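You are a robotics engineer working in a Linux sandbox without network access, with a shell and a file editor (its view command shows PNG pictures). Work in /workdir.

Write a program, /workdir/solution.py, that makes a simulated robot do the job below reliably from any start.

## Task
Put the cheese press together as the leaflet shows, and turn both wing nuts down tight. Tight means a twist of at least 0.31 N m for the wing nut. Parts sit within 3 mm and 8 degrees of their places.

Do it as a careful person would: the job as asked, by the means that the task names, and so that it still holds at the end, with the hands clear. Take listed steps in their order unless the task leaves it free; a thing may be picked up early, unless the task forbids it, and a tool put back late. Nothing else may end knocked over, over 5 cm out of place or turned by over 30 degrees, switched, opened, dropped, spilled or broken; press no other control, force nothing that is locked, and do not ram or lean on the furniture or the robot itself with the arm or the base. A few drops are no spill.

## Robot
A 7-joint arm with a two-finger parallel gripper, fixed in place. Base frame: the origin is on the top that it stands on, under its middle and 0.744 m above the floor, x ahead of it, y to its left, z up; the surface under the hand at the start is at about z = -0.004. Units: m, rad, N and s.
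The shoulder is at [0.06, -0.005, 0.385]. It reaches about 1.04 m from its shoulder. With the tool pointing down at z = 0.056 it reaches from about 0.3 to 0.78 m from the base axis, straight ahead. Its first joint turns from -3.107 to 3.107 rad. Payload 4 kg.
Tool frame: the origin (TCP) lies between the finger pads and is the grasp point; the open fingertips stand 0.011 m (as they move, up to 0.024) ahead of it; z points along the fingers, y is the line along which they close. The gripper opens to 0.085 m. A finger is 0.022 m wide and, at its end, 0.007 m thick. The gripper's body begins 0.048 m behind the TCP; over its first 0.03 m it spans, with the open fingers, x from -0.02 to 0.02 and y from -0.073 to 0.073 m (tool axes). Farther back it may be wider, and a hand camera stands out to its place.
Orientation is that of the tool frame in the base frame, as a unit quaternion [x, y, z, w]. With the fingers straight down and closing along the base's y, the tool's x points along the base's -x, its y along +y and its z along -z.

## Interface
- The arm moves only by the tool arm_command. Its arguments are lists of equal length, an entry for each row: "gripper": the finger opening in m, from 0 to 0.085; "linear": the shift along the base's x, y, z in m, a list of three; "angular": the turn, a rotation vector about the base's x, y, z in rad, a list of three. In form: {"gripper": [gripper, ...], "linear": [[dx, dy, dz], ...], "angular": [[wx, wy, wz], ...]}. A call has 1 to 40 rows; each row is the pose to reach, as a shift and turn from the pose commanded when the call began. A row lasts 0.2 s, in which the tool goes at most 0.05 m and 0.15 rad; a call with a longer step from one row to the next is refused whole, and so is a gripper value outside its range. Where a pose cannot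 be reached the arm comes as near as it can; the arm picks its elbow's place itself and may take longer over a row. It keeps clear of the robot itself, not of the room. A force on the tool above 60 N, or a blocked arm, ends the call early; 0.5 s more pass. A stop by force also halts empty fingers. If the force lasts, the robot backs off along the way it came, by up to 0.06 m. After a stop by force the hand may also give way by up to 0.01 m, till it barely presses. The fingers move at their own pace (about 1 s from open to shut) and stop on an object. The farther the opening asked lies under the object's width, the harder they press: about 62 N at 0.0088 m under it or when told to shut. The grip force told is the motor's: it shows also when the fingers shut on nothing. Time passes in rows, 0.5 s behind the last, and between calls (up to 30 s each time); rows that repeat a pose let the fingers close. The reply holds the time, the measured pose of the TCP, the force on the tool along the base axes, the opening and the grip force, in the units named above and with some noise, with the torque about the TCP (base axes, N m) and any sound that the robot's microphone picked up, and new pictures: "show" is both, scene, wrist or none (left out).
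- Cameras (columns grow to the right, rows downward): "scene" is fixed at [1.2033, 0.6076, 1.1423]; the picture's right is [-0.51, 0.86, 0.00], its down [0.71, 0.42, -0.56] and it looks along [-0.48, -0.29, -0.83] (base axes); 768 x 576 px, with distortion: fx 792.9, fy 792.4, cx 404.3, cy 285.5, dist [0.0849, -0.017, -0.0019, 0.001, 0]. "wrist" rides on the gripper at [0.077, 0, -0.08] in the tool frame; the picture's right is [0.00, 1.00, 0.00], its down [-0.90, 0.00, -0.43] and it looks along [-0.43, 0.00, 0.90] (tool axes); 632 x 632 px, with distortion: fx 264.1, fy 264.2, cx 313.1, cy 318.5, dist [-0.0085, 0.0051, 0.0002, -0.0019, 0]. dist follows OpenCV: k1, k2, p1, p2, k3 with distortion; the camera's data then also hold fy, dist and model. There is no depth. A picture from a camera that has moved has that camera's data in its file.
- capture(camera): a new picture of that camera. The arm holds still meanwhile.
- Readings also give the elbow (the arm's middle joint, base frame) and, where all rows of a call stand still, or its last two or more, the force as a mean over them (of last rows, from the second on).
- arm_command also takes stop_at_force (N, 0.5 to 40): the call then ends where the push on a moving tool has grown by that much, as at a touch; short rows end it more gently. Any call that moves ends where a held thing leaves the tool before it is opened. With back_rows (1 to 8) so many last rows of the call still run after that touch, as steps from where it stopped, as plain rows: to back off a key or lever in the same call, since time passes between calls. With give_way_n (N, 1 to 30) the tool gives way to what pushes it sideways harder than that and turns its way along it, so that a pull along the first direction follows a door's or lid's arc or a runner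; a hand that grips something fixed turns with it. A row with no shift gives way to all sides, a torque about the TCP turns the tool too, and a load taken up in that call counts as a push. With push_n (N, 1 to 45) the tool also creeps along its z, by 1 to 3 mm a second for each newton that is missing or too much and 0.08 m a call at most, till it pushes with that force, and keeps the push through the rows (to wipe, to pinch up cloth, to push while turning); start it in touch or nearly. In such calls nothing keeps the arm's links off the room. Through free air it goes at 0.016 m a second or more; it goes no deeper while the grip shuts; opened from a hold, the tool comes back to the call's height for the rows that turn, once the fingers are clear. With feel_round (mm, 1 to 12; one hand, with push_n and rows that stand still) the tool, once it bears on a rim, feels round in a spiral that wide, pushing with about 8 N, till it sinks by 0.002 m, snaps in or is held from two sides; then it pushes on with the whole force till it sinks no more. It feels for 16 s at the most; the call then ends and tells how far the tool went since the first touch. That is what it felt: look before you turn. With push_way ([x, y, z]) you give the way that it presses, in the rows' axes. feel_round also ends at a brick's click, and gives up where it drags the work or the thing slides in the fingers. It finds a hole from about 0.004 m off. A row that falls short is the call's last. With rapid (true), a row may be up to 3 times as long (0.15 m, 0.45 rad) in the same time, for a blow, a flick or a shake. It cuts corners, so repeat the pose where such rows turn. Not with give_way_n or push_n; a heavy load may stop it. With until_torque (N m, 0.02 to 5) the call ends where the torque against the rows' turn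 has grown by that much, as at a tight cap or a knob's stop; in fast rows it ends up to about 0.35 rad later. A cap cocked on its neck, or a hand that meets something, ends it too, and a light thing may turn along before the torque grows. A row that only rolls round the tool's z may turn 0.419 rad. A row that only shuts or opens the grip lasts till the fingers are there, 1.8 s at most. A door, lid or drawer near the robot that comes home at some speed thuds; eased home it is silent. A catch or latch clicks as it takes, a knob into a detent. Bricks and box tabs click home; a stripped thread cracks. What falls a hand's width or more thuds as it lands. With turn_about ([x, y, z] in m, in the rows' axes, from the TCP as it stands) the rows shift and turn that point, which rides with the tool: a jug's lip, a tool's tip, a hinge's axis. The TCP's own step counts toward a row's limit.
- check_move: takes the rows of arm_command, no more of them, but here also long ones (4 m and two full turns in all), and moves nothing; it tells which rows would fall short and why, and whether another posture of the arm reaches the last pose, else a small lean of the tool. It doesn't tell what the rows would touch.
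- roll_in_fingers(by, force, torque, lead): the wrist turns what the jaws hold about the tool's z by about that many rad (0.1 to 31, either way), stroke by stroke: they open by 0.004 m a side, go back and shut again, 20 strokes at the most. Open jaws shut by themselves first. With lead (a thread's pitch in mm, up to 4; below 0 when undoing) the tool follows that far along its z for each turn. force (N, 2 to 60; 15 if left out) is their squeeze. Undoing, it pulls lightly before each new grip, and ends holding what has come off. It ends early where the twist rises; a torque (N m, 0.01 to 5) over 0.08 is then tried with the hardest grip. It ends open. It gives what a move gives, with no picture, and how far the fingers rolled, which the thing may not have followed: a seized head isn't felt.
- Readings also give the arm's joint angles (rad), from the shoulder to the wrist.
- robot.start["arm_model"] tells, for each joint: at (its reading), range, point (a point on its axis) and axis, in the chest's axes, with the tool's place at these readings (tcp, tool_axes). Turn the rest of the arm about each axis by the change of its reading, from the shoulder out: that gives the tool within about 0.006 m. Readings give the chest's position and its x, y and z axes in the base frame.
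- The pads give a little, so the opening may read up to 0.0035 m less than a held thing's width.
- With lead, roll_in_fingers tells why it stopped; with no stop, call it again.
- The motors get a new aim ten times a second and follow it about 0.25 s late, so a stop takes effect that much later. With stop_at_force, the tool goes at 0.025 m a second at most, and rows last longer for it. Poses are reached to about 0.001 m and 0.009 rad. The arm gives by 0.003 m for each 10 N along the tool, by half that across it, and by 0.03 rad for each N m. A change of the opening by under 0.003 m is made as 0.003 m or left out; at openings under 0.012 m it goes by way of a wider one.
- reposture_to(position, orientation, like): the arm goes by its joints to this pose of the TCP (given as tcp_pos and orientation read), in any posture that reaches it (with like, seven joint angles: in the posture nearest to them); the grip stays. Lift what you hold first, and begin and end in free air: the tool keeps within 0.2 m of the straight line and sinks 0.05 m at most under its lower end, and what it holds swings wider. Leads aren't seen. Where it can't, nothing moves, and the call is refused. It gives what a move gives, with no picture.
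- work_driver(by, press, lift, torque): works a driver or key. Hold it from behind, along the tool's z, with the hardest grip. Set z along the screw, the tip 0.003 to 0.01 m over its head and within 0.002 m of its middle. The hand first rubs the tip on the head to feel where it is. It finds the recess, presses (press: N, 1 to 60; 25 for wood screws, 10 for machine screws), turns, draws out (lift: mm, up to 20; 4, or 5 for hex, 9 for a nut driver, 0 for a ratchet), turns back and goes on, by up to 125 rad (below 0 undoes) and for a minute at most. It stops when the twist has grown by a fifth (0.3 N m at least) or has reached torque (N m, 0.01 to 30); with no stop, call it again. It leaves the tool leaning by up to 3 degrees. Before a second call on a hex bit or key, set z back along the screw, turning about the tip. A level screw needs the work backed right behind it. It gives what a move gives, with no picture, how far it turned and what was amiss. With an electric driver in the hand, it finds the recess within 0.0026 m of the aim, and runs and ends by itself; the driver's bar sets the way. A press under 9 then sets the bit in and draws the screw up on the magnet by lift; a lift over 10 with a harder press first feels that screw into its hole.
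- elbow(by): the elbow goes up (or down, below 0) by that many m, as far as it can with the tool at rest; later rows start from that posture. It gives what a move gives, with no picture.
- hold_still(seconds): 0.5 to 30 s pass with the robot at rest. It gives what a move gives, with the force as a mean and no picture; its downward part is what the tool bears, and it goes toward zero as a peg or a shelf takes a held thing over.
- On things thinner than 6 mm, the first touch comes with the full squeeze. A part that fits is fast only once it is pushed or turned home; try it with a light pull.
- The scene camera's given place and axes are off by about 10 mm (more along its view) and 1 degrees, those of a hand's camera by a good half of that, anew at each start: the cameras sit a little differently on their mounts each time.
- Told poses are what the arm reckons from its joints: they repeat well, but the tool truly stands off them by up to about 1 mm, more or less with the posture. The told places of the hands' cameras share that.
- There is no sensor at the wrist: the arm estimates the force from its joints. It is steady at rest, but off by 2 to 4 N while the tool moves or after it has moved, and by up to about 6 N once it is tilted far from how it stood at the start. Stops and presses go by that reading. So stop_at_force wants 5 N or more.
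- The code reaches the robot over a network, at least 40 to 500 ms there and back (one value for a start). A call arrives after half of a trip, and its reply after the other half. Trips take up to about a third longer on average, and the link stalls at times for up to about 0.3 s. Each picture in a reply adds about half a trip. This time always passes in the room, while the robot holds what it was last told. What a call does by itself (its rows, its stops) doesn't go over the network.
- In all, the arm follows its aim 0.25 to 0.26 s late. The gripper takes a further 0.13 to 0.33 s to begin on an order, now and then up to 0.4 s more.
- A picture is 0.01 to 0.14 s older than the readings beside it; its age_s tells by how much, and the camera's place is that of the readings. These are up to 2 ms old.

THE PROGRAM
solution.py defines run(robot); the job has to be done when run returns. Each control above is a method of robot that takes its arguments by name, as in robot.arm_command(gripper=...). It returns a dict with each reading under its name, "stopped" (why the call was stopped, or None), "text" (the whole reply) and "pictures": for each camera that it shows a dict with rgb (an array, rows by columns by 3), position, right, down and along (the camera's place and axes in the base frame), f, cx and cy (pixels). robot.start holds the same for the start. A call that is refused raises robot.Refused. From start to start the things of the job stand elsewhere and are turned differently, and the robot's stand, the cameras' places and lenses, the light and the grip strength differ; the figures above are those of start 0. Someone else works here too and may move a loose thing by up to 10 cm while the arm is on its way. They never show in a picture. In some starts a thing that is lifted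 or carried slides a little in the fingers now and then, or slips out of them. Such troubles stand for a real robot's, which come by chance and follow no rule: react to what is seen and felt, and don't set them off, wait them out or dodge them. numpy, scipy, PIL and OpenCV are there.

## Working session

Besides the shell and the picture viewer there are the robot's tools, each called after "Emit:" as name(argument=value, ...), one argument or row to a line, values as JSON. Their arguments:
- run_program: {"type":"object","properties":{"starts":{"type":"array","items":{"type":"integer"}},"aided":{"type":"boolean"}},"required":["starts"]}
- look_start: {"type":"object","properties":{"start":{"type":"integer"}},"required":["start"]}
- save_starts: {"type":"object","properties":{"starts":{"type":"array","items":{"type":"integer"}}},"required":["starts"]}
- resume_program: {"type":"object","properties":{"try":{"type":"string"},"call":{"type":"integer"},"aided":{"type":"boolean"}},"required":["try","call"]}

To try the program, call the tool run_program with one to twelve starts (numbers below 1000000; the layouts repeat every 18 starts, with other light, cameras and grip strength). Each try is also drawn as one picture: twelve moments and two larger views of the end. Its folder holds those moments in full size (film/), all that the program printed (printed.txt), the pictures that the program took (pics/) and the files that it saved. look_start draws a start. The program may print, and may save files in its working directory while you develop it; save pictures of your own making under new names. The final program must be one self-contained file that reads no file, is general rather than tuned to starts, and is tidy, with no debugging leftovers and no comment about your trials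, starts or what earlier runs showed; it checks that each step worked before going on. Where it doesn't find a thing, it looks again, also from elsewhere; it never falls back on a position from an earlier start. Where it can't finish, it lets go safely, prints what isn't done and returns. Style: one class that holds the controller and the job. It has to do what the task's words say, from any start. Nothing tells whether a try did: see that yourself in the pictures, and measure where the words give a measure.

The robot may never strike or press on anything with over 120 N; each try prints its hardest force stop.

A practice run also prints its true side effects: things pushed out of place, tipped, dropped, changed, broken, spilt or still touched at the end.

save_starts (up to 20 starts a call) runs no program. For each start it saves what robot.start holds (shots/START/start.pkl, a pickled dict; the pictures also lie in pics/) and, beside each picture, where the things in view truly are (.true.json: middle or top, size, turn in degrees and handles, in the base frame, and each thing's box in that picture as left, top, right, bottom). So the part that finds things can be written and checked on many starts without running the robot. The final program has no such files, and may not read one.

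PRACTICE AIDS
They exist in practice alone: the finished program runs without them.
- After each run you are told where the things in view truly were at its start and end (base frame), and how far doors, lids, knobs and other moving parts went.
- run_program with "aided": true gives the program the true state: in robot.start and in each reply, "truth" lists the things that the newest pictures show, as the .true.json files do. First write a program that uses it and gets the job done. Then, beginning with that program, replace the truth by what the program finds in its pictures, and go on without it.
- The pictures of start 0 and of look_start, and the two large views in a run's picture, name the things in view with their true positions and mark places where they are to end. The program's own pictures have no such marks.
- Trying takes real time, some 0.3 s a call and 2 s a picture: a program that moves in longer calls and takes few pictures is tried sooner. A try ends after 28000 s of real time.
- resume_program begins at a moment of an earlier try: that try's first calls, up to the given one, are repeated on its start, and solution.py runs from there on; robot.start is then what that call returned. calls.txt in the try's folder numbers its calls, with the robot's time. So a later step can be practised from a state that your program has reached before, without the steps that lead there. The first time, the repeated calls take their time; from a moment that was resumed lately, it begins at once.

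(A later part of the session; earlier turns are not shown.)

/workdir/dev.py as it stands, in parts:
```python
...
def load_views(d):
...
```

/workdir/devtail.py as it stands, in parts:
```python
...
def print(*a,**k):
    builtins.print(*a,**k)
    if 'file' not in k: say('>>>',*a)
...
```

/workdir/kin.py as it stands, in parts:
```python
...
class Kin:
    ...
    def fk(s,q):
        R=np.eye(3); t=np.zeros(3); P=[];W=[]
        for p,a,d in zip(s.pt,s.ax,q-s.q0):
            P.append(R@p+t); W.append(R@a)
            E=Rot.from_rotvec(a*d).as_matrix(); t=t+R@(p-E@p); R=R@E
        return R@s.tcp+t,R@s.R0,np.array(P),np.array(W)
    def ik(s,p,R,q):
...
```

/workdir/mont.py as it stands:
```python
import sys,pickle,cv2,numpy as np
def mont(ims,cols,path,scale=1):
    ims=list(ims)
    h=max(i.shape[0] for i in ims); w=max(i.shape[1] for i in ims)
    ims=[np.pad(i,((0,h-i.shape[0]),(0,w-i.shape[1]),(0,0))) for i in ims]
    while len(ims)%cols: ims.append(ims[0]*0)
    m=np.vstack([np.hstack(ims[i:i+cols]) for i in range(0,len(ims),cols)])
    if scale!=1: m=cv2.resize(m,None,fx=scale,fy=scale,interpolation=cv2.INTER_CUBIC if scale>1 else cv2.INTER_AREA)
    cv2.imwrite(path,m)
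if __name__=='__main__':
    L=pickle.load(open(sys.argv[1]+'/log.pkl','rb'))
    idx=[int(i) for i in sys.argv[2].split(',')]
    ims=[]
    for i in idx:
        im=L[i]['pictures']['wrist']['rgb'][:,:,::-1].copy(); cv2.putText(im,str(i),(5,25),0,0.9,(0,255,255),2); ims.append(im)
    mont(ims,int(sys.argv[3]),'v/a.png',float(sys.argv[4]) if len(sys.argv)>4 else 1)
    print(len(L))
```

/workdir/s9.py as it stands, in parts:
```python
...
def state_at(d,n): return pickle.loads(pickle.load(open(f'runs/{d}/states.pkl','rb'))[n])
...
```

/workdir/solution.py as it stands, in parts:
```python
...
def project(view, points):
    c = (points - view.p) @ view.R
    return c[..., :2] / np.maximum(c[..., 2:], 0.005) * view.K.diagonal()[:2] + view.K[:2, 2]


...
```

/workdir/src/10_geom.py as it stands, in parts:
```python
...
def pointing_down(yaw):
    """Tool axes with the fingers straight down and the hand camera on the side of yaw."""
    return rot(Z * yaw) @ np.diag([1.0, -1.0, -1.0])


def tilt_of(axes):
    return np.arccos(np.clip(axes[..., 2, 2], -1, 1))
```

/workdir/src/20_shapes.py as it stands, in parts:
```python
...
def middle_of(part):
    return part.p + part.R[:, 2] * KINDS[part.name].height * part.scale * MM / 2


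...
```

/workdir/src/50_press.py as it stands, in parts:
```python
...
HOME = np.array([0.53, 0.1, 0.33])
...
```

```bash
cd /workdir && sed -n 1,340p src/50_press.py
```

```text
# ---------------------------------------------------------------------------------------------
# The job
# ---------------------------------------------------------------------------------------------

STEPS = [('pan', 0), ('mould', 0), ('follower', 0), ('pusher', 0), ('pressure bar', 0),
         ('spring', 1), ('spring', -1), ('top bar', 0), ('collar', 1), ('collar', -1), ('nut', 1), ('nut', -1)]
HOME = np.array([0.53, 0.1, 0.33])
WORK_AREA = (np.array([0.5, 0.1, 0.0]), 0.55)
WIDE_OPEN = 0.085
LIKELY, SURE = 0.3, 0.42        # edge support at which a part is worth a closer look, or taken as seen
LEAD = 0.0015 / (2 * np.pi)     # how far a nut sinks for each rad
PRESS = 0.0025                  # how far the hand aims below a nut that it turns
TIGHT = 0.31                    # N m
TOUCH = 7                       # N
FEELING_ROUND = [heading(2 * np.pi * i / n + n) * radius
                 for radius, n in ((0.0013, 6), (0.0026, 10), (0.004, 14)) for i in range(n)]


class CheesePress:
    """Finds the parts with the hand camera and fits them in the leaflet's order.
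    A step that goes wrong raises RuntimeError and is tried again from a fresh look."""

    def __init__(self, robot):
        self.robot = robot
        self.opening = WIDE_OPEN
        self.mount = np.zeros(6)
        self.scenery = [solid(flat(SHOULDER), np.eye(3), radius=0.06, z=(0, 0.42)),
                        solid(np.array([0.0, 0.08, 0.0]), np.eye(3), (0.15, 0.18), z=(0, 0.1))]
        self.stand = self.table = self.free_area = None
        self.loose, self.fitted, self.nuts, self.stand_views = [], [], {}, []
        self.held = self.hold = None
        self.note(robot.start)

    # ----- the arm -----

    def note(self, reply, goal=None):
        """Takes in the readings.  Rows count from the commanded pose, the goal; where a call
        doesn't leave that known, the measured pose stands in for it."""
        self.p, self.R = np.array(reply['tcp_pos']), Rotation.from_quat(reply['orientation']).as_matrix()
        self.width, self.joints, self.elbow = reply['width'], reply['joint angles'], reply['elbow']
        self.twist = reply['torque'][2]
        self.goal, self.arrivals = (goal, self.arrivals) if goal else ((self.p, self.R), 0)
        if self.held and not self.is_gripping(self.hold):
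            name, self.held = self.held.name, None
            raise RuntimeError(f'the {name} slipped out of the fingers')

    def follow(self, poses, **options):
        """Runs the tool through the poses; tells whether it got to the last without a stop."""
        for first in range(0, len(poses), 30):
            rows, (p, axes) = poses[first:first + 30], self.goal
            reply = self.robot.arm_command(gripper=[float(self.opening)] * len(rows),
                                           linear=[(row[0] - p).tolist() for row in rows],
                                           angular=[rotvec(row[1] @ axes.T).tolist() for row in rows], **options)
            stopped = reply['stopped'] or any(key.startswith('out of reach') for key in reply)
            self.note(reply, None if stopped else rows[-1])
            if stopped:
                return False
        return True

    def is_gripping(self, hold):
        return max(hold.width - 0.0042, hold.shut + 0.0012) < self.width < hold.width + 0.005

    def fly(self, poses):
        """Through free air, and to rest.  What is left over there corrects the goal."""
        if not self.follow(poses):
            raise RuntimeError("the hand didn't get to its place")
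        p, axes = self.goal
        if norm(self.p - p) > 0.001:
            self.follow([self.goal] * 2)
        self.arrivals += 1
        share = 1 / min(self.arrivals, 3)
        self.goal = p + share * (self.p - p), rot(share * rotvec(self.R @ axes.T)) @ axes

    def move(self, p, axes=None, step=0.025):
        self.fly(line_between(self.goal, (p, self.goal[1] if axes is None else axes), step))

    def settle(self, p, axes):
        for _ in range(3):
            self.move(p, axes)
            if norm(self.p - p) < 0.0007:
                break

    def feel(self, p, axes, step=0.003, force=TOUCH):
        """A slow straight move that ends at a touch; tells whether there was one."""
        return not self.follow(line_between(self.goal, (p, axes), step), stop_at_force=force)

    def set_fingers(self, opening):
        self.opening = opening
        self.follow([self.goal] * 2)

    def rise_to(self, z):
        if z > self.p[2]:
            self.move(within_reach(at_height(self.goal[0], z), self.R))

    def swing_to(self, p, axes):
        self.fly(swing_between(self.goal, (p, axes), self.joints[6]) + [(p, axes)])

    def travel(self, p, axes):
        """Up, round the base and down: above any loose part, wherever it is, and clear of all else."""
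        if self.joints[5] < 0.3 or abs(self.joints[4]) > 1.5:
            self.go_home()
        spheres, bodies = self.spheres(self.width if self.held else WIDE_OPEN, self.held, self.hold), self.bodies()
        hang = max((spheres[:, 3] - spheres[:, :3] @ a[2]).max() for a in (self.R, axes))
        tallest = max([KINDS[part.name].height for part in self.loose] + [0]) * self.stand.scale * MM
        leaning = max(self.R[2, 2], axes[2, 2])
        lowest = max(self.table + tallest + hang + 0.01, SHOULDER[2] - 0.03 + HAND * leaning)
        for z in np.arange(lowest, 0.46, 0.02):
            up, over = ((within_reach(at_height(q, max(z, q[2])), a), a) for q, a in (self.goal, (p, axes)))
            swing = [up] + swing_between(up, over, self.joints[6])
            if clearance(*map(np.array, zip(*swing)), spheres, bodies, self.table).min() > 0.022:
                break
        way = line_between(self.goal, up) + swing + [over]
        if leaning > -np.cos(0.4):
            self.fly(way)
            self.raise_elbow()
            way = []
        self.fly(way + line_between(over, (p, axes), 0.03))

    def raise_elbow(self):
        """Leaning the hand swings the elbow down and aside, where it could meet things."""
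        lack = elbow_of(wrist_of(self.p, self.R))[2] - self.elbow[2]
        if lack > 0.02:
            self.note(self.robot.elbow(by=float(lack)))

    def go_home(self):
        """To the high pose from which the work is seen, with the elbow up and the wrist untwisted."""
        self.follow(line_between(self.goal, (within_reach(at_height(self.p, HOME[2] + 0.04), self.R), self.R)))
        out = float(bearing(HOME - SHOULDER))
        self.note(self.robot.reposture_to(position=HOME.tolist(), like=[out, 0.5, 0, 1.45, 0, 1.2, 0],
                                          orientation=Rotation.from_matrix(pointing_down(out)).as_quat().tolist()))

    # ----- what is where -----

    def seat_of(self, name, side):
        k = self.stand.scale * MM
        return make_part(name, self.stand.p + self.stand.R @ [side * ROD_SPAN * k, 0, KINDS[name].seat * k],
                         self.stand.R, self.stand.scale)

    def rod_top(self):
        return self.table + ROD_TOP * self.stand.scale * MM

    def fitted_bodies(self):
        return [body for step in self.fitted for body in solids_of(self.seat_of(*step))]

    def bodies(self, but=None, floor=-np.inf):
        """The solids that stand above a floor, but for those of one part."""
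        plate, *rods = solids_of(self.stand)
        loose = [body for part in self.loose if part is not but for body in solids_of(part)]
        return self.scenery + [plate] * bool(floor < top_of(plate)) + rods + self.fitted_bodies() + loose

    def floors(self):
        """What parts may lie on besides the table: the stand's plate and the bottom of the loose pan."""
        k = self.stand.scale * MM
        return solids_of(self.stand)[:1] + [solid(pan.p, pan.R, radius=45 * k, z=(0, PAN_FLOOR * k))
                                            for pan in self.named('pan')]

    def floor_of(self, part):
        floors = self.floors()[:1 if part.name == 'pan' else None]
        return max([top_of(body) for body in floors if distance(body, at_height(middle_of(part), body.p[2] + MM)) < 0]
                   + [self.table])

    def look(self):
        picture = self.robot.capture(camera='wrist')['pictures']['wrist']
        view = make_view(picture, (self.p, self.R), self.width, self.mount)
        view.screens = [body for step in self.fitted if step[0] != 'nut' for body in solids_of(self.seat_of(*step))]
        return view

    def look_round(self):
        """Pictures of the whole work area."""
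        views = []
        for distance_out, sides in ((0.33, (-0.5, 0.2, 0.9)), (0.62, (0.95, 0.55, 0.15, -0.25))):
            for side in sides:
                p = at_height(SHOULDER + heading(side) * distance_out, HOME[2])
                self.swing_to(p, pointing_down(side) @ rot(Y * 0.3))
                views.append(self.look())
        return views

    def get_bearings(self):
        """Calibrates the hand camera, then finds the stand, the leaflet and the loose parts."""
        self.go_home()
        views = []
        for roll, tilt in ((2.4, 0 * X), (1.2, Y), (0, X), (0, -Y), (0, -X), (-1.2, Y), (-2.4, 0 * X)):
            self.swing_to(HOME, pointing_down(bearing(HOME - SHOULDER) + roll) @ rot(0.45 * tilt))
            views.append(self.look())
        views += self.look_round()
        pairs = matched_rays(views)
        self.mount = solve_mount(pairs)
        for view in views:
            remount(view, self.mount)
        self.stand = find_stand(views, *WORK_AREA)
        if self.stand.score < SURE:
            raise RuntimeError('the stand is not in sight')
        self.table = self.stand.p[2]
        leaflet = leaflet_solid(triangulated(pairs), self.table)
        self.scenery += [leaflet] if leaflet else []
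        self.update(views, *WORK_AREA, LIKELY)
        footprints = [part.p + outline(part) @ part.R.T for part in self.loose + [self.stand] if part.score > SURE]
        self.free_area = cv2.convexHull(np.vstack(footprints + [SHOULDER])[:, :2].astype(np.float32))

    def update(self, views, centre, half, least, focus=None):
        """Brings the loose parts within a square up to date.  One that isn't seen is kept, with no score."""
        chart = make_map(views, centre, half, 0.002)
        within = [part for part in self.loose if np.abs(flat(part.p - centre)).max() < half or not part.score]
        self.loose = [part for part in self.loose if all(part is not other for other in within)]
        for name in KINDS:
            wanted = sum(step[0] == name and step not in self.fitted for step in STEPS)
            unseen = [part for part in within if part.name == name]
            found = [refit(part, views) for part in unseen]
            if name == focus or len(self.named(name)) + sum(part.score > SURE for part in found) < wanted:
                found += [part for floor in {self.table, *map(top_of, self.floors())}
                          for part in sightings(name, chart, floor, self.stand.scale, self.has_room)]
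            for part in sorted(found, key=lambda part: -part.score):
                if part.score > least and len(self.named(name)) < wanted and self.has_room(part):
                    self.loose.append(part)
                    unseen = sorted(unseen, key=lambda old: norm(old.p - part.p))[1:]
            self.loose += [posed(part, part.p) for part in unseen[:max(0, wanted - len(self.named(name)))]]

    def has_room(self, part):
        """Whether the part could lie there: on a floor, and not in anything else."""
        floor = self.floor_of(part)
        return abs(bottom_of(part) - floor) < 0.002 and not is_taken(part, self.bodies(floor=floor))

    def named(self, name):
        return [part for part in self.loose if part.name == name]

    def inspect(self, point, least_back=0.12):
        """Two pictures of a place from close by and different sides."""
        self.opening = WIDE_OPEN
        out = bearing(point - SHOULDER)
        lean = np.interp(norm(flat(point - SHOULDER)), (0.15, 0.35, 0.62, 0.9), (-0.45, 0, 0, 0.6))
        views = []
        for roll in np.array([0.8, -0.8]) * np.copysign(1, self.joints[6]):
            axes = rot(np.cross(heading(out), Z) * lean) @ pointing_down(out + roll)
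            for back in np.arange(least_back, 0.4, 0.02):
                p = within_reach(point - axes[:, 2] * back, axes)
                if clearance(p, axes, hand_spheres(WIDE_OPEN), self.bodies(), self.table)[0] > 0.03:
                    break
            self.travel(p, axes)
            views.append(self.look())
        return views

    def find(self, name, near):
        """The loose part of that name that is nearest to a place, as seen from close by."""
        for _ in range(3):
            for _ in range(3):
                hints = [part for part in self.named(name) if part.score]
                if not hints:
                    break
                centre = middle_of(min(hints, key=lambda part: norm(part.p - near)))
                views = self.inspect(centre, 0.17 if name.endswith('bar') else 0.12)
                self.update(views, centre, 0.13, SURE, name)
                for part in self.named(name):
                    if part.score > SURE and norm(flat(middle_of(part) - centre)) < 0.015:
                        return part, views
            self.survey()
        raise RuntimeError(f'the {name} is not in sight')

    def survey(self):
        self.opening = WIDE_OPEN
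        self.go_home()
        views = self.look_round()
        self.check_stand(views)
        self.update(views, *WORK_AREA, LIKELY)

    def check_stand(self, views):
        """Follows the stand, should it have been shifted."""
        seen = fit(self.stand, views, ON_TABLE)
        if seen.score < SURE:
            guesses = candidates(make_map(views, self.stand.p, 0.15, 0.003), self.stand, np.arange(-0.8, 0.8, 0.03), 4)
            seen = max([seen] + [fit(guess, views, ON_TABLE) for guess in guesses], key=lambda stand: stand.score)
        if seen.score < LIKELY:
            raise RuntimeError('the stand is not in sight')
        if norm(seen.p - self.stand.p) + 0.09 * norm(rotvec(seen.R @ self.stand.R.T)) > 0.003:
            self.stand, self.stand_views = seen, []
        self.stand_views = self.stand_views[-3:] + views
        self.stand = fit(self.stand, self.stand_views, ON_TABLE)

    # ----- planning -----

    @staticmethod
    def spheres(opening, part=None, hold=None):
        """What may hit something, in the tool's axes: the hand and the part in it."""
        spheres = hand_spheres(opening)
        spheres[spheres[:, 3] > 0.015, 3] += 0.006
        if part is None:
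            return spheres
        points = (outline(part)[::2] - hold.p) @ hold.R
        return np.vstack([spheres, np.column_stack([points, np.zeros(len(points))])])

    def effort(self, p, axes, spheres, bodies, floor=None):
        """How awkward each of the tool's poses is; infinite where it is out of reach or has no room."""
        effort = np.full(len(p), np.inf)
        good = reachable(p, axes)
        if good.any():
            p, axes = p[good], axes[good]
            room = np.clip(clearance(p, axes, spheres, bodies, floor or self.table), 1e-6, 0.04)
            span = norm(wrist_of(p, axes) - SHOULDER)
            strain = np.maximum(0, np.maximum(span - REACH[1], REACH[0] - span) + 0.03)
            twist = roll_of(p, axes) ** 2 * (0.05 + 0.5 * tilt_of(-axes) ** 2)
            effort[good] = np.where(room > 0.0015, 0.008 / room + 18 * strain + twist, np.inf)
        return effort

    def ranked_holds(self, part):
        floor = self.floor_of(part)
        ways = holds(part, floor)
        p, axes = map(np.array, zip(*(tool_pose(part.p, part.R, hold) for hold in ways)))
        spheres, bodies = self.spheres(ways[0].open), self.bodies(part, floor)
        costs = np.max([self.effort(p - axes[..., 2] * back, axes, spheres, bodies, floor)
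                        for back in (0, 0.025, 0.05)], 0)
        costs += [hold.cost for hold in ways]
        return [(costs[i], ways[i]) for i in np.argsort(costs) if np.isfinite(costs[i])]

    def best_turn(self, seat, hold):
        """The turn about the vertical in which the part is best put on its seat, and the effort."""
        turns = np.arange(0, 2 * np.pi, np.pi if seat.name.endswith('bar') else np.pi / 12)
        p, axes = tool_pose(seat.p, rot(np.outer(turns, Z)) @ seat.R, hold)
        spheres, bodies = self.spheres(hold.open), self.bodies()
        above = (ROD_TOP - KINDS[seat.name].seat) * seat.scale * MM + 0.03
        costs = np.max([self.effort(p + Z * up, axes, spheres, bodies) for up in (0.004, above)], 0)
        if seat.name == 'nut':
            costs -= 2 * roll_of(p, axes)
        return turns[np.argmin(costs)], costs.min()

    def best_spot(self, part, hold, tilt):
        """Where to set the part down, at that tilt, so that it is easy to take again."""
        rest = resting(part.name, tilt, self.table, part.scale)
        again = rest if abs(tilt) > 1 else resting(part.name, 0, self.table, part.scale)
        next_hold = min(holds(again, self.table), key=lambda way: way.cost + 0.01 * abs(way.R[2, 2] + 1))
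        spots = np.array([(x, y, 0) for x in np.arange(0.1, 0.8, 0.025) for y in np.arange(-0.4, 0.7, 0.025)
                          if cv2.pointPolygonTest(self.free_area, (x, y), True) > -0.02])
        bodies = self.bodies(but=part)
        room = np.min([distance(body, spots + Z * (self.table + 0.01), filled=True) for body in bodies], 0)
        spots, room = spots[room > 0.03], room[room > 0.03]
        turns = rot(np.outer(np.arange(0, 2 * np.pi, np.pi / 8), Z))
        spots, turns = np.repeat(spots, len(turns), 0), np.tile(turns, (len(spots), 1, 1))
        costs = 1.5 * norm(flat(spots - part.p)) + 0.03 / np.repeat(np.minimum(room, 0.08), 16)
        for pose, way, spheres in ((rest, hold, self.spheres(hold.open, part, hold)),
                                   (again, next_hold, self.spheres(next_hold.open))):
```

```bash
cd /workdir && sed -n 341,680p src/50_press.py
```

```text
            good = np.isfinite(costs)
            costs[good] += self.effort(*tool_pose(spots[good] + pose.p, turns[good] @ pose.R, way), spheres, bodies)
        if not np.isfinite(costs).any():
            raise RuntimeError(f'there is no free spot for the {part.name}')
        best = np.argmin(costs)
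        return posed(part, spots[best] + rest.p, turns[best] @ rest.R)

    # ----- handling -----

    def pick_up(self, part, hold, views):
        self.opening = hold.open
        p, axes = tool_pose(part.p, part.R, hold)
        self.travel(p - axes[:, 2] * 0.05, axes)
        view = self.look()
        seen = refit(part, [view])
        if seen.score < LIKELY or norm(seen.p - part.p) > 0.005:
            raise RuntimeError(f'the {part.name} is no longer where it was')
        seen = refit(part, views + [view])
        p, axes = tool_pose(seen.p, seen.R, hold)
        self.settle(p - axes[:, 2] * 0.03, axes)
        if hold.above_floor is None:
            if self.feel(p, axes) and norm(self.p - p) > 0.003:
                raise RuntimeError(f'the fingers met something beside the {part.name}')
        else:
            advance = (fingertip(hold.width) - fingertip(hold.open)) * -axes[2, 2]
            self.feel(p, axes)
            self.feel(p - Z * (advance + 0.005), axes, step=0.0015)
            if self.p[2] > p[2] + 0.003:
                raise RuntimeError(f'the fingers met something beside the {part.name}')
            p = at_height(p, self.p[2] + advance + hold.above_floor)
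        self.settle(p, axes)
        self.set_fingers(hold.shut)
        if not self.is_gripping(hold):
            raise RuntimeError(f'the fingers missed the {part.name}')
        self.loose = [other for other in self.loose if other is not part]
        centred = seen.p + self.R[:, 1] * np.dot(self.p - p, self.R[:, 1])
        self.held, self.hold = seen, taken_at(hold, posed(seen, centred), self.p, self.R)
        self.grip_view = self.look()
        self.move(within_reach(self.goal[0] + Z * 0.02, self.R), step=0.008)

    def in_hand(self):
        return posed(self.held, *part_pose(self.p, self.R, self.hold))

    def let_go(self):
        self.held = None
        self.set_fingers(self.hold.open)

    def set_down(self, spot):
        p, axes = tool_pose(spot.p, spot.R, self.hold)
        self.travel(p + Z * 0.03, axes)
        self.feel(p - Z * 0.012, axes, step=0.002)
        self.let_go()
        spot.score = SURE
        self.loose.append(spot)
        self.rise_to(self.p[2] + 0.06)

    def aim(self, name, side, turn):
        """The tool's pose for the held part on its seat, after a look at both."""
        view = self.look()
        part = self.in_hand()
        hide(view, part.p + outline(part) @ part.R.T)
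        self.check_stand([view])
        seat = self.seat_of(name, side)
        return tool_pose(seat.p, rot(Z * turn) @ seat.R, self.hold)

    def find_middle(self, p, axes):
        """The middle of the play that the held part has in what guides it, found by pushing each way."""
        p = at_height(p, self.p[2])
        for shift, turn in [(X, 0), (Y, 0)] + [(0 * X, 0.02)] * self.held.name.endswith('bar'):
            ends = []
            for sign in (1, -1):
                self.follow([(p + sign * 0.0022 * shift, rot(Z * sign * turn) @ axes)] * 2)
                ends.append((np.dot(self.p - p, shift), rotvec(self.R @ axes.T)[2] * bool(turn)))
            along, about = np.mean(ends, 0)
            p, axes = p + along * shift, rot(Z * about) @ axes
        return p, axes

    def lower(self, p, axes):
        """Lowers the held part till the tool is at p's height, feeling round where it catches."""
        spec, k, z = KINDS[self.held.name], self.stand.scale * MM, p[2]
        shifts, shift = iter(FEELING_ROUND), 0
        for _ in FEELING_ROUND:
            self.settle(at_height(p + shift, self.p[2]), axes)
            for _ in range(2):
                self.feel(at_height(p + shift, z - 0.003), axes, step=0.0025)
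                if self.p[2] - z < min(0.55 * (spec.ledge - spec.seat) * k, 0.006):
                    return
            is_guided = self.p[2] - z < (spec.entry - spec.seat) * k - 0.008
            self.move(self.p + Z * 0.003)
            p, axes, shift = (*self.find_middle(p + shift, axes), 0) if is_guided else (p, axes, next(shifts))
        raise RuntimeError(f"the {self.held.name} doesn't go in")

    def insert(self, name, side, turn):
        spec, k = KINDS[name], self.stand.scale * MM
        seat = self.seat_of(name, side)
        p, axes = tool_pose(seat.p, rot(Z * turn) @ seat.R, self.hold)
        self.travel(p + Z * ((ROD_TOP - spec.seat) * k + 0.03), axes)
        p, axes = self.aim(name, side, turn)
        self.settle(at_height(p, self.p[2]), axes)
        if self.feel(p + Z * ((spec.entry - spec.seat) * k + 0.008), axes, step=0.005, force=10):
            raise RuntimeError(f'the {name} met something on its way down')
        p, axes = self.aim(name, side, turn)
        if name == 'nut':
            self.start_nut(side, p, axes)
        else:
            self.lower(p, axes)
        self.let_go()
        self.rise_over_press()
        if not self.is_seated(name, side, [self.look()]):
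            raise RuntimeError(f'the {name} is not seen on its seat')

    def rise_over_press(self):
        self.rise_to(self.rod_top() + 0.06)

    def is_seated(self, name, side, views):
        self.check_stand(views)
        seat = self.seat_of(name, side)
        if name == 'nut':
            nut = self.nuts.setdefault(side, Record(depth=0.001))
            nut.part = seen = upright_nut(posed(seat, at_height(seat.p, self.rod_top() - nut.depth)), views)
        else:
            seen = fit(seat, views, ON_TABLE if has_heading(seat) else [SHIFT_X, SHIFT_Y])
        self.last_seen = seen, seat
        return seen.score > LIKELY and norm(flat(seen.p - seat.p)) < (0.006 if name == 'spring' else 0.0035)

    # ----- the nuts -----

    def roll(self, angle, step=0.24, lift=0.0, lead=0.0, **options):
        """Lifts the hand, then turns it about the vertical; tells whether it got through without a stop."""
        (p, axes), n = self.goal, int(np.ceil(abs(angle) / step))
        return self.follow([(p + Z * (lift + lead * a), rot(Z * a) @ axes) for a in np.linspace(0, angle, n + 1)],
                           **options)

    def start_nut(self, side, p, axes):
        """Sets the held nut on its rod and turns it under a light push, till it withstands a light pull."""
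        above, angle = self.p[2], roll_of(p, axes) + np.pi / 2
        for shift in [0] + FEELING_ROUND[:16]:
            self.settle(at_height(p + shift, above), axes)
            self.feel(p + shift - Z * 0.003, axes, step=0.001)
            self.roll(-angle, lift=-0.0012, lead=LEAD)
            z = self.p[2]
            self.roll(0, lift=0.0032)
            if self.p[2] - z < 0.0008:
                self.roll(0, lift=-0.0015)
                self.nuts[side] = Record(depth=0.001 + angle * LEAD)
                return
            self.roll(angle, lift=-0.002, lead=LEAD)
        raise RuntimeError("the nut doesn't take on its thread")

    def straddle(self, nut, hold):
        """Brings the open fingers round a started nut, with room to turn it on."""
        if norm(flat(self.p - nut.part.p)) > 0.005:
            self.rise_over_press()
            self.opening = hold.open
            p, axes = self.stroke_start(nut, hold)
            self.travel(p + Z * 0.04, axes)
        seen = upright_nut(nut.part, [self.look()])
        if seen.score < LIKELY:
            raise RuntimeError('the nut is not seen on its rod')
        nut.part = seen
        p, axes = self.stroke_start(nut, hold)
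        self.swing_to(at_height(p, max(p[2], self.p[2])), axes)
        if self.feel(p, axes, step=0.005) and self.p[2] > p[2] + 0.003:
            raise RuntimeError('the fingers met something beside the nut')

    @staticmethod
    def stroke_start(nut, hold):
        poses = [tool_pose(nut.part.p, rot(Z * (bearing(nut.part.R[:, 0]) + turn)), hold) for turn in (0, np.pi)]
        return min(poses, key=lambda pose: abs(roll_of(*pose) - 0.6))

    def stroke(self, nut, hold, angle, step):
        """Grips the nut and turns it down, pressing so that the stand stays; tells whether it came to a stop."""
        self.set_fingers(hold.shut)
        if not self.is_gripping(hold):
            raise RuntimeError('the fingers missed the nut')
        yaw = bearing(self.R[:, 0])
        is_free = self.roll(-angle, step, lift=-PRESS, lead=LEAD, until_torque=0.4)
        turned = wrap(yaw - bearing(self.R[:, 0]) - angle / 2) + angle / 2
        nut.depth += turned * LEAD
        nut.part = posed(nut.part, nut.part.p - Z * turned * LEAD, rot(-Z * turned) @ nut.part.R)
        return not (is_free and self.is_gripping(hold))

    def wind(self, torque):
        """Winds the wrist against a nut at its stop, till the reading comes to that torque."""
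        self.roll(0, lift=-PRESS)
        for _ in range(20):
            if self.twist > torque:
                break
            self.roll(-0.007)

    def run_down(self, nut, depth):
        """Turns a started nut down by half turns, till it is that deep or comes to a stop."""
        hold, _ = turning_holds(self.stand.scale)
        self.straddle(nut, hold)
        while nut.depth < depth:
            p, axes = self.stroke_start(nut, hold)
            self.roll(roll_of(p, axes) - roll_of(*self.goal), lift=p[2] - self.goal[0][2])
            stopped = self.stroke(nut, hold, roll_of(p, axes) + np.pi / 2, 0.24)
            self.set_fingers(hold.open)
            if stopped:
                return

    def tighten(self, nut):
        """Turns the nut on till it bears well over the twist that is asked for."""
        _, hold = turning_holds(self.stand.scale)
        for _ in range(5):
            self.straddle(nut, hold)
            idle = self.twist
            if self.stroke(nut, hold, 0.8, 0.015):
                self.wind(idle + 2.2 * TIGHT)
            loaded = self.twist
            self.set_fingers(hold.open)
            nut.twist = loaded - self.twist
            if nut.twist > 1.5 * TIGHT:
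                return
            self.run_down(nut, nut.depth + 0.002)
        raise RuntimeError("a nut doesn't come tight")

    def tighten_nuts(self):
        """Turns the nuts down in turn, so that the top bar stays level, till one is still tight after the other."""
        first, second = self.nuts[-1], self.nuts[1]
        way = self.rod_top() - self.seat_of('nut', 1).p[2]
        self.run_down(first, way)
        for nut in (second, first):
            self.run_down(nut, way + 0.004)
            self.tighten(nut)
        for nut in (second, first) * 2:
            depth = nut.depth
            self.tighten(nut)
            if nut.depth - depth < 0.6 * LEAD:
                self.rise_over_press()
                return
        raise RuntimeError("the nuts don't stay tight")

    # ----- the steps -----

    def fit_part(self, name, side):
        """Takes a part of that name, by way of a free spot if need be, and puts it on its seat."""
        near = self.seat_of(name, side).p
        for _ in range(6):
            part, views = self.find(name, near)
            hold, turn = self.choose(part, self.seat_of(name, side))
            if turn is not None:
                self.pick_up(part, hold, views)
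                self.insert(name, side, turn)
                return
            near = self.shift(part, hold, views).p
        raise RuntimeError(f'the {name} cannot be brought into a good grip')

    def choose(self, part, seat):
        """The best hold and, if that one brings the part straight to its seat, its turn there."""
        best = (np.inf, None, None)
        for cost, hold in self.ranked_holds(part):
            if cost > best[0]:
                break
            turn, more = self.best_turn(seat, hold) if hold.direct and is_upright(part) else (None, 1.0)
            if cost + more < best[0]:
                best = (cost + more, hold, turn)
        if best[1] is None:
            raise RuntimeError(f'there is no way to take the {part.name}')
        return best[1:]

    def shift(self, part, hold, views):
        """Moves a part to a free spot, and stands it up if the hold allows."""
        tilt = 0 if is_upright(part) else righting_tilt(hold) if hold.direct else tilt_of(part.R)
        spot = self.best_spot(part, hold, tilt)
        self.pick_up(part, hold, views)
        self.set_down(spot)
        return spot

    def empty_pan(self):
        """Takes out whatever lies in the pan."""
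        for _ in range(4):
            pan, _ = self.find('pan', self.stand.p)
            inside = [part for part in self.loose if norm(flat(part.p - pan.p)) < 0.05 and part is not pan]
            if not inside:
                return
            part, views = self.find(inside[0].name, pan.p)
            self.shift(part, self.ranked_holds(part)[0][1], views)
        raise RuntimeError('the pan cannot be emptied')

    def to_do(self):
        return [step for step in STEPS if step not in self.fitted]

    def work(self):
        if self.free_area is None:
            self.get_bearings()
        for name, side in self.to_do():
            if name == 'pan':
                self.empty_pan()
            self.fit_part(name, side)
            self.fitted.append((name, side))
        self.tighten_nuts()

    def get_clear(self):
        """Draws the hand back and up, and puts aside what it holds."""
        if not self.held:
            self.set_fingers(max(self.opening, self.hold.open) if self.hold else self.opening)
        top = self.rod_top() + 0.03
        if self.held:
            top += self.p[2] - self.in_hand().p[2]
        if self.p[2] < top and self.feel(within_reach(at_height(self.p, top), self.R), self.R, 0.005, 12):
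            self.held = None
            raise RuntimeError('the hand is caught')
        if self.held:
            part = self.in_hand()
            self.set_down(self.best_spot(part, self.hold, 0 if is_upright(part) else tilt_of(self.held.R)))

    def recover(self):
        """Clears the hand and sees afresh how things lie; the part in work may have come to its seat."""
        self.get_clear()
        self.survey()
        for name, side in self.to_do()[:1]:
            seat = self.seat_of(name, side)
            lying_about = sum(part.score > SURE for part in self.named(name))
            if lying_about < sum(step[0] == name for step in self.to_do()):
                if self.is_seated(name, side, self.inspect(middle_of(seat))):
                    self.fitted.append((name, side))

    def assemble(self):
        for attempt in range(10):
            try:
                if attempt and self.free_area is not None:
                    self.recover()
                self.work()
                return
            except (RuntimeError, self.robot.Refused) as trouble:
                print(f'Trouble: {trouble}')
        print('Not done:', self.to_do())


def run(robot):
    CheesePress(robot).assemble()
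```

```bash
cd /workdir && cat dev.py ed.py s9.py kin.py; ls runs | tail -30; nproc
```

```text
import glob,pickle,time,sys,json
for _f in sorted(glob.glob('/workdir/src/*.py')): exec(compile(open(_f).read(),_f,'exec'))
from mont import mont
np.set_printoptions(precision=4,suppress=True,linewidth=170)
NAMES={'cheese press stand':'stand','whey pan':'pan','cheese mould':'mould','follower disc':'follower','pusher block':'pusher','pressure bar':'pressure bar','top bar':'top bar','coil spring':'spring','thrust collar':'collar','wing nut':'nut','cheese press leaflet':'leaflet'}
def view_of(r,mount):
    return make_view(r['pictures']['wrist'],(np.array(r['tcp_pos']),Rotation.from_quat(r['orientation']).as_matrix()),r['width'],mount)
def calib(vs):
    pairs=matched_rays(vs); m=solve_mount(pairs)
    for v in vs: remount(v,m)
    return m,pairs
def overlay(v,part,half=None,k=None,edges=None):
    P,T=visible_edges(part,v.p,edges); uv=project(v,P); ok=sample(v.free,uv[None])[0]>0
    c=(uv.min(0)+uv.max(0))/2; half=half or int(min(316,np.ptp(uv,axis=0).max()*0.6+6)); k=k or 160/half
    M=np.array([[k,0,k*(half-c[0])],[0,k,k*(half-c[1])]])
    im=cv2.warpAffine(v.rgb[:,:,::-1],M,(int(2*half*k),)*2,flags=cv2.INTER_CUBIC)
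    for u,o in zip(uv@M[:,:2].T+M[:,2],ok): cv2.circle(im,tuple(np.round(u*8).astype(int)),9,(0,255,0) if o else (255,0,255),-1,cv2.LINE_AA,3)
    cv2.putText(im,'%s %.2f'%(part.name,part.score),(4,16),0,0.55,(0,255,255),2)
    return im
def truth_of(L):
    out=[]
    for r in L:
        for o in r.get('truth',[]):
            if not any(o['name']==t['name'] and norm(np.array(o['centre'])-t['centre'])<0.01 for t in out): out.append(o)
    return out
def load_views(d):
    out={}
    for r in pickle.load(open(f'/workdir/runs/{d}/views.pkl','rb')):
        v=Record(rgb=cv2.imread(f'/workdir/runs/{d}/v%04d.png'%r['n'])[:,:,::-1].copy(),K=r['K'],told=r['told'],tool=r['tool'],opening=r['opening'],info=Record(**r))
        out[r['n']]=v
    m=list(out.values())[-1].info.mount
    for v in out.values(): remount(v,m)
    return out
class Ed:
    def __init__(s,f): s.f='/workdir/'+f; s.s=open(s.f).read()
    def rep(s,a,b):
        assert s.s.count(a)==1,(s.s.count(a),a)
        s.s=s.s.replace(a,b)
    def span(s,a,b,new):
        i=s.s.index(a); j=s.s.index(b,i+1); s.s=s.s[:i]+new+s.s[j:]
    def __enter__(s): return s
    def __exit__(s,t,*a):
        if t is None: open(s.f,'w').write(s.s)
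from dev import *
# crops round the true place of a named thing: run name calls...
def crop(v,c,half,k=None):
    uv=project(v,np.array(c)); k=k or 160/half
    M=np.array([[k,0,k*(half-uv[0])],[0,k,k*(half-uv[1])]])
    return cv2.warpAffine(v.rgb[:,:,::-1],M,(320,320),flags=cv2.INTER_CUBIC)
def state_at(d,n): return pickle.loads(pickle.load(open(f'runs/{d}/states.pkl','rb'))[n])
if __name__=='__main__':
    rows=[]
    for d,ns in (('028_start0',(460,470)),('028_start6',(522,539,559))):
        V=load_views(d); L=[n for n,v in V.items() if v.info.who=='straddle'][:6]; print(L)
        row=[]
        for n in L[:4]:
            v=V[n]; s=state_at(d,n); nut=min(s['nuts'].values(),key=lambda a:norm(a.part.p-v.tool[0]))
            seen=upright_nut(nut.part,[v]); row.append(overlay(v,seen,half=80))
            print(n,middle_of(nut.part),middle_of(seen),np.degrees(bearing(seen.R[:,0])),[(o['centre'],o['yaw']) for o in v.info.truth if o['name'] in('wing nut','cheese press stand')],v.tool[0])
        rows.append(np.hstack(row))
    cv2.imwrite('v/a1.png',np.vstack(rows))
import numpy as np
from scipy.spatial.transform import Rotation as Rot
class Kin:
    def __init__(s,start):
        m=start['arm_model']; s.q0=np.array(m['at']); s.lim=np.array(m['range'])
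        A=np.array(start['chest axes']).T; c=np.array(start['chest position'])
        s.pt=np.array(m['point'])@A.T+c; s.ax=np.array(m['axis'])@A.T; s.ax/=np.linalg.norm(s.ax,axis=1)[:,None]
        s.tcp=A@np.array(m['tcp'])+c; s.R0=Rot.from_matrix(A@np.array(m['tool_axes']).T).as_matrix()
    def fk(s,q):
        R=np.eye(3); t=np.zeros(3); P=[];W=[]
        for p,a,d in zip(s.pt,s.ax,q-s.q0):
            P.append(R@p+t); W.append(R@a)
            E=Rot.from_rotvec(a*d).as_matrix(); t=t+R@(p-E@p); R=R@E
        return R@s.tcp+t,R@s.R0,np.array(P),np.array(W)
    def ik(s,p,R,q):
        q=np.array(q,float)
        for i in range(100):
            t,Q,P,W=s.fk(q)
            e=np.r_[p-t,0.3*Rot.from_matrix(R@Q.T).as_rotvec(),-0.3*q[2]]
            if np.abs(e).max()<1e-5: break
            J=np.vstack([np.cross(W,t-P).T,0.3*W.T,0.3*np.eye(7)[2]])
            dq=np.linalg.solve(J.T@J+1e-4*np.eye(7),J.T@e); q+=dq*min(1,0.3/np.abs(dq).max())
        return q,np.abs(e).max()
010_start8
011_start10
012_start10
013_start10
014_start10
015_start10
016_start10
017_start10
018_start10
019_start10
020_start10
021_start10
022_start10
023_start10
024_start1
024_start3
024_start4
024_start5
025_start1
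026_start1
027_start4
028_start0
028_start11
028_start12
028_start2
028_start6
028_start7
028_start8
028_start9
029_start8
2
```

```bash
cd /workdir && tail -40 runs/028_start11/log.txt | cut -c1-260; cat > s11.py <<'E'
from s9 import *
d='028_start11'
S=pickle.load(open(f'runs/{d}/states.pkl','rb'))
V=load_views(d)
for n in sorted(S):
    if 380<=n<=450:
        s=pickle.loads(S[n])
        print(n, V[n].info.who if n in V else '', np.round(s['p'],3), [(p.name,np.round(middle_of(p),3).tolist(),round(np.degrees(tilt_of(p.R))),round(p.score,2)) for p in s['loose']])
print([ (o['name'],o['centre'],o['tilt']) for n in V if 385<n<420 for o in V[n].info.truth if o['name']=='wing nut'][:6])
E
python3 s11.py
```

```text
[583] SURVEY [('nut', 0.48), ('nut', 0.48)]
[604] SURVEY [('nut', 0.48), ('nut', 0.48)]
[604] >>> Trouble: the nut is not in sight
[604] RECOVER t 1117.5
[621] SURVEY [('nut', 0.46), ('nut', 0.46)]
[621] ===== ('nut', 1) t 1141.4
[641] SURVEY [('nut', 0.5), ('nut', 0.49)]
[663] SURVEY [('nut', 0.49), ('nut', 0.46)]
[684] SURVEY [('nut', 0.5), ('nut', 0.47)]
[684] >>> Trouble: the nut is not in sight
[684] RECOVER t 1259.3
[701] SURVEY [('nut', 0.47), ('nut', 0.47)]
[701] ===== ('nut', 1) t 1283.1
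[721] SURVEY [('nut', 0.5), ('nut', 0.48)]
[742] SURVEY [('nut', 0.5), ('nut', 0.48)]
[764] SURVEY [('nut', 0.49), ('nut', 0.47)]
[764] >>> Trouble: the nut is not in sight
[764] RECOVER t 1400.9
[781] SURVEY [('nut', 0.48), ('nut', 0.47)]
[781] ===== ('nut', 1) t 1424.8
[801] SURVEY [('nut', 0.49), ('nut', 0.46)]
[821] SURVEY [('nut', 0.49), ('nut', 0.49)]
[842] SURVEY [('nut', 0.5), ('nut', 0.48)]
[842] >>> Trouble: the nut is not in sight
[842] RECOVER t 1541.1
[861] SURVEY [('nut', 0.49), ('nut', 0.49)]
[861] ===== ('nut', 1) t 1566.8
[883] SURVEY [('nut', 0.5), ('nut', 0.48)]
[903] SURVEY [('nut', 0.48), ('nut', 0.45)]
[925] SURVEY [('nut', 0.49), ('nut', 0.48)]
[925] >>> Trouble: the nut is not in sight
[925] RECOVER t 1686.3
[942] SURVEY [('nut', 0.48), ('nut', 0.48)]
[942] ===== ('nut', 1) t 1709.8
[962] SURVEY [('nut', 0.5), ('nut', 0.47)]
[983] SURVEY [('nut', 0.47), ('nut', 0.47)]
[1003] SURVEY [('nut', 0.5), ('nut', 0.48)]
[1003] >>> Trouble: the nut is not in sight
[1003] >>> Not done: [('nut', 1), ('nut', -1)]
[1003] end t 1826.2 real 1609
381 look_round [0.589 0.324 0.331] [('nut', [0.731, 0.013, 0.011], 0, 0.56)]
383 look_round [0.674 0.092 0.33 ] [('nut', [0.731, 0.013, 0.011], 0, 0.56)]
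385 look_round [ 0.661 -0.154  0.33 ] [('nut', [0.208, -0.378, 0.007], 119, 0.51), ('nut', [0.126, -0.318, 0.007], 119, 0.48)]
387 inspect [ 0.13  -0.335  0.307] [('nut', [0.208, -0.378, 0.007], 119, 0.51), ('nut', [0.126, -0.318, 0.007], 119, 0.48)]
389 inspect [ 0.131 -0.336  0.326] [('nut', [0.208, -0.378, 0.007], 119, 0.51), ('nut', [0.126, -0.318, 0.007], 119, 0.48)]
393 look_round [ 0.35  -0.158  0.33 ] [('nut', [0.208, -0.378, 0.007], 119, 0.0), ('nut', [0.126, -0.318, 0.007], 119, 0.0)]
395 look_round [0.383 0.065 0.33 ] [('nut', [0.208, -0.378, 0.007], 119, 0.0), ('nut', [0.126, -0.318, 0.007], 119, 0.0)]
397 look_round [0.265 0.259 0.33 ] [('nut', [0.208, -0.378, 0.007], 119, 0.0), ('nut', [0.126, -0.318, 0.007], 119, 0.0)]
399 look_round [0.421 0.505 0.33 ] [('nut', [0.208, -0.378, 0.007], 119, 0.0), ('nut', [0.126, -0.318, 0.007], 119, 0.0)]
402 look_round [0.589 0.323 0.33 ] [('nut', [0.208, -0.378, 0.007], 119, 0.0), ('nut', [0.126, -0.318, 0.007], 119, 0.0)]
404 look_round [0.673 0.092 0.331] [('nut', [0.208, -0.378, 0.007], 119, 0.0), ('nut', [0.126, -0.318, 0.007], 119, 0.0)]
406 look_round [ 0.661 -0.153  0.329] [('nut', [0.208, -0.378, 0.007], 119, 0.0), ('nut', [0.126, -0.318, 0.007], 119, 0.0)]
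408 inspect [ 0.13  -0.334  0.307] [('nut', [0.126, -0.318, 0.007], 119, 0.5), ('nut', [0.207, -0.379, 0.007], 119, 0.46)]
410 inspect [ 0.13  -0.336  0.326] [('nut', [0.126, -0.318, 0.007], 119, 0.5), ('nut', [0.207, -0.379, 0.007], 119, 0.46)]
414 look_round [ 0.349 -0.158  0.33 ] [('nut', [0.126, -0.318, 0.007], 119, 0.0), ('nut', [0.207, -0.379, 0.007], 119, 0.0)]
416 look_round [0.383 0.066 0.33 ] [('nut', [0.126, -0.318, 0.007], 119, 0.0), ('nut', [0.207, -0.379, 0.007], 119, 0.0)]
418 look_round [0.265 0.258 0.33 ] [('nut', [0.126, -0.318, 0.007], 119, 0.0), ('nut', [0.207, -0.379, 0.007], 119, 0.0)]
420 look_round [0.421 0.504 0.33 ] [('nut', [0.126, -0.318, 0.007], 119, 0.0), ('nut', [0.207, -0.379, 0.007], 119, 0.0)]
422 look_round [0.589 0.324 0.33 ] [('nut', [0.126, -0.318, 0.007], 119, 0.0), ('nut', [0.207, -0.379, 0.007], 119, 0.0)]
424 look_round [0.673 0.092 0.329] [('nut', [0.126, -0.318, 0.007], 119, 0.0), ('nut', [0.207, -0.379, 0.007], 119, 0.0)]
426 look_round [ 0.661 -0.153  0.33 ] [('nut', [0.126, -0.318, 0.007], 119, 0.0), ('nut', [0.207, -0.379, 0.007], 119, 0.0)]
428 inspect [ 0.13  -0.334  0.306] [('nut', [0.126, -0.318, 0.007], 119, 0.49), ('nut', [0.207, -0.379, 0.007], 119, 0.49)]
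430 inspect [ 0.13  -0.335  0.326] [('nut', [0.126, -0.318, 0.007], 119, 0.49), ('nut', [0.207, -0.379, 0.007], 119, 0.49)]
434 look_round [ 0.349 -0.158  0.33 ] [('nut', [0.126, -0.318, 0.007], 119, 0.0), ('nut', [0.207, -0.379, 0.007], 119, 0.0)]
436 look_round [0.383 0.066 0.33 ] [('nut', [0.126, -0.318, 0.007], 119, 0.0), ('nut', [0.207, -0.379, 0.007], 119, 0.0)]
438 look_round [0.266 0.258 0.331] [('nut', [0.126, -0.318, 0.007], 119, 0.0), ('nut', [0.207, -0.379, 0.007], 119, 0.0)]
440 look_round [0.422 0.504 0.33 ] [('nut', [0.126, -0.318, 0.007], 119, 0.0), ('nut', [0.207, -0.379, 0.007], 119, 0.0)]
442 look_round [0.589 0.324 0.33 ] [('nut', [0.126, -0.318, 0.007], 119, 0.0), ('nut', [0.207, -0.379, 0.007], 119, 0.0)]
444 look_round [0.673 0.092 0.33 ] [('nut', [0.126, -0.318, 0.007], 119, 0.0), ('nut', [0.207, -0.379, 0.007], 119, 0.0)]
446 look_round [ 0.661 -0.154  0.33 ] [('nut', [0.206, -0.377, 0.007], 119, 0.5), ('nut', [0.127, -0.317, 0.007], 119, 0.46)]
[('wing nut', [0.47, -0.101, 0.008], 97), ('wing nut', [0.732, 0.013, 0.011], 0), ('wing nut', [0.47, -0.101, 0.008], 97), ('wing nut', [0.732, 0.013, 0.011], 0), ('wing nut', [0.47, -0.101, 0.008], 97), ('wing nut', [0.732, 0.013, 0.011], 0)]
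```

```bash
cd /workdir && cat > s11.py <<'E'
from s9 import *
d='028_start11'
V=load_views(d)
s=state_at(d,385)
ims=[]
for n in (393,404,406,387):
    v=V[n]; im=v.rgb[:,:,::-1].copy()
    for p in s['loose']:
        cv2.circle(im,tuple(project(v,middle_of(p)).round().astype(int)),14,(0,0,255),1)
    for c in ([0.47,-0.101,0.008],[0.732,0.013,0.011]):
        cv2.circle(im,tuple(project(v,np.array(c)).round().astype(int)),14,(0,255,0),1)
    ims.append(im)
cv2.imwrite('v/a1.png',np.vstack([np.hstack(ims[:2]),np.hstack(ims[2:])]))
E
python3 s11.py
```

```text
(no output)
```

View /workdir/v/a1.png

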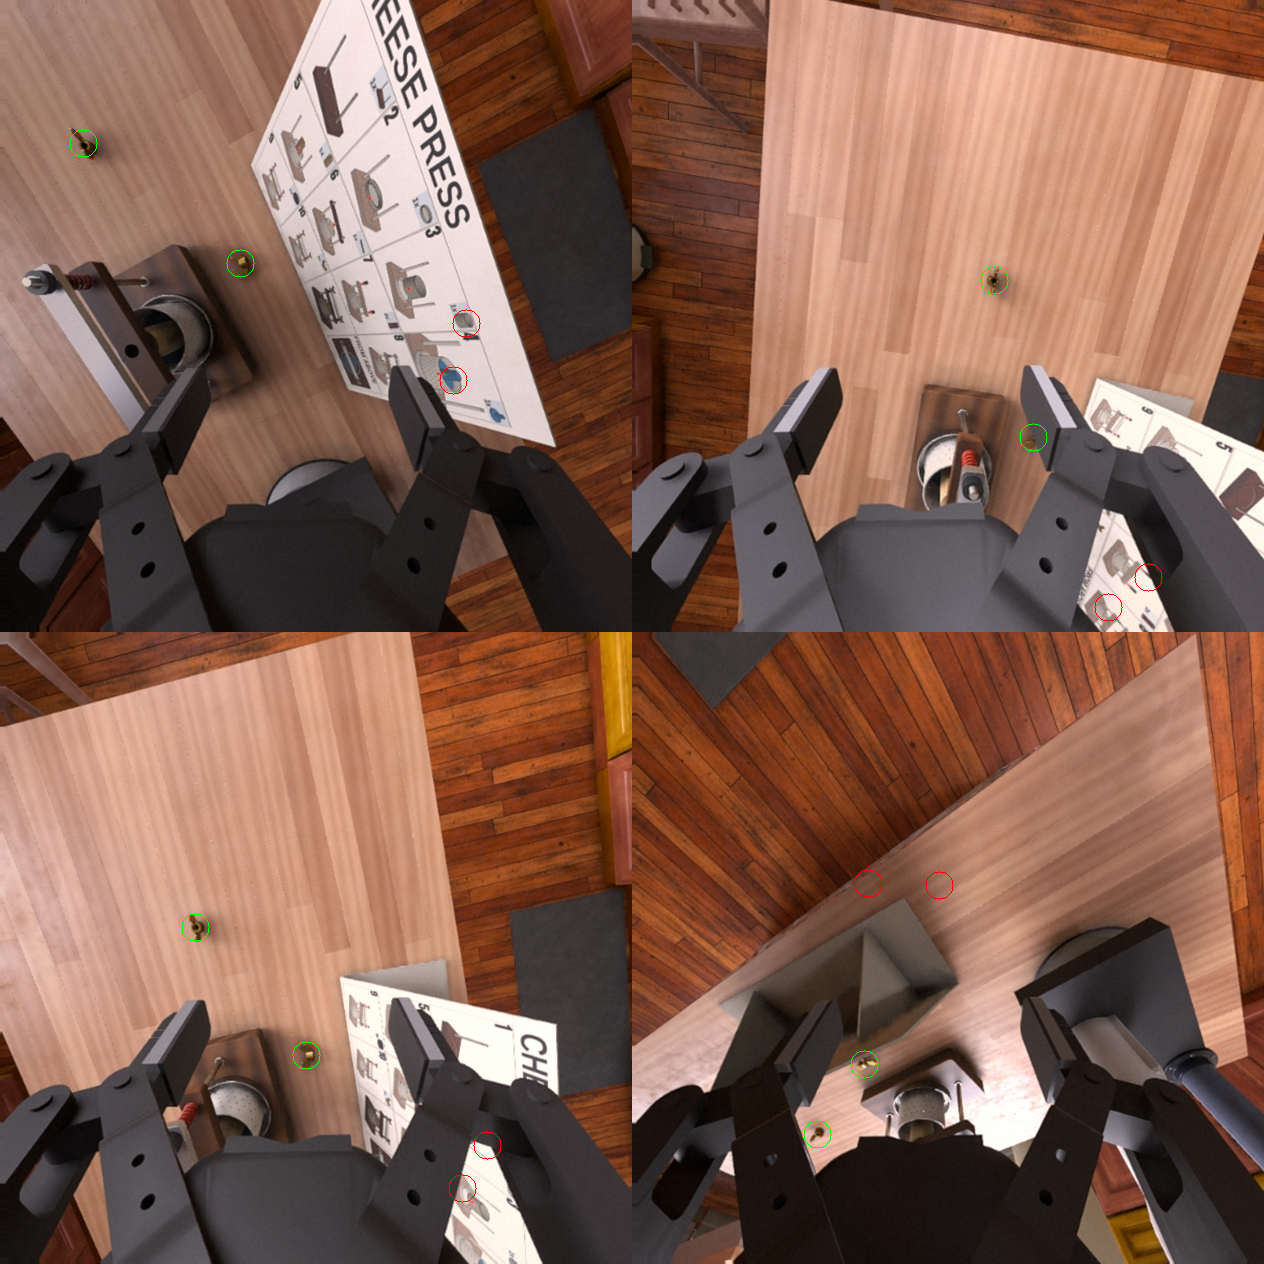

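```bash
cd /workdir && cat runs/029_start8/printed.txt | cut -c1-330 | head -20; sed -n 355,366p runs/028_start8/dev_calls.txt | cut -c1-250; ls shots | head -30; cat > s11.py <<'E'
from s9 import *
from kin import Kin
K=Kin(pickle.load(open('shots/8/start.pkl','rb')))
q0=np.array([-0.35,.51,-.29,1.86,1.68,-.63,-1.0])
p0,R0,P,W=K.fk(q0); print(p0,R0[:,2],P)
q1,e=K.ik(HOME,pointing_down(0.21),[0.21,0.5,0,1.45,0,1.2,0]); print(q1,e)
for f in np.linspace(0,1,11): print(K.fk(q0+f*(q1-q0))[0])
E
python3 s11.py
```

```text
[-0.35  0.51 -0.29  1.86  1.68 -0.63 -1.  ]
home it found no way there; nothing moved
lean 0.8 it found no way there; nothing moved
lean 0.6 it found no way there; nothing moved
lean 0.4 it found no way there; nothing moved
lean 0.2 it found no way there; nothing moved
lean 0.0 it found no way there; nothing moved
home nolike it found no way there; nothing moved
home yaw it found no way there; nothing moved
home low it found no way there; nothing moved
0
1
10
11
12
13
14
15
17
2
3
4
5
6
7
8
9
[0.6575 0.13   0.3713] [ 0.5895  0.6124 -0.5268] [[ 0.06   -0.0001  0.2565]
 [ 0.0582 -0.0052  0.3848]
 [ 0.1525 -0.0464  0.5684]
 [ 0.2495 -0.0753  0.7529]
 [ 0.3993 -0.0628  0.6084]
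 [ 0.4751 -0.0596  0.5344]
 [ 0.5737  0.043   0.4461]]
[0.2075 0.469  0.     1.4954 0.     1.1771 0.0028] 3.743930996689509e-07
[0.6575 0.13   0.3713]
[0.7049 0.0957 0.3781]
[0.736  0.0588 0.3822]
[0.7505 0.0239 0.3817]
[ 0.7492 -0.0043  0.376 ]
[ 0.7339 -0.0217  0.3654]
[ 0.7069 -0.0256  0.3518]
[ 0.6709 -0.0144  0.3379]
[0.628  0.0118 0.3273]
[0.5805 0.0511 0.3236]
[0.53 0.1  0.33]
```

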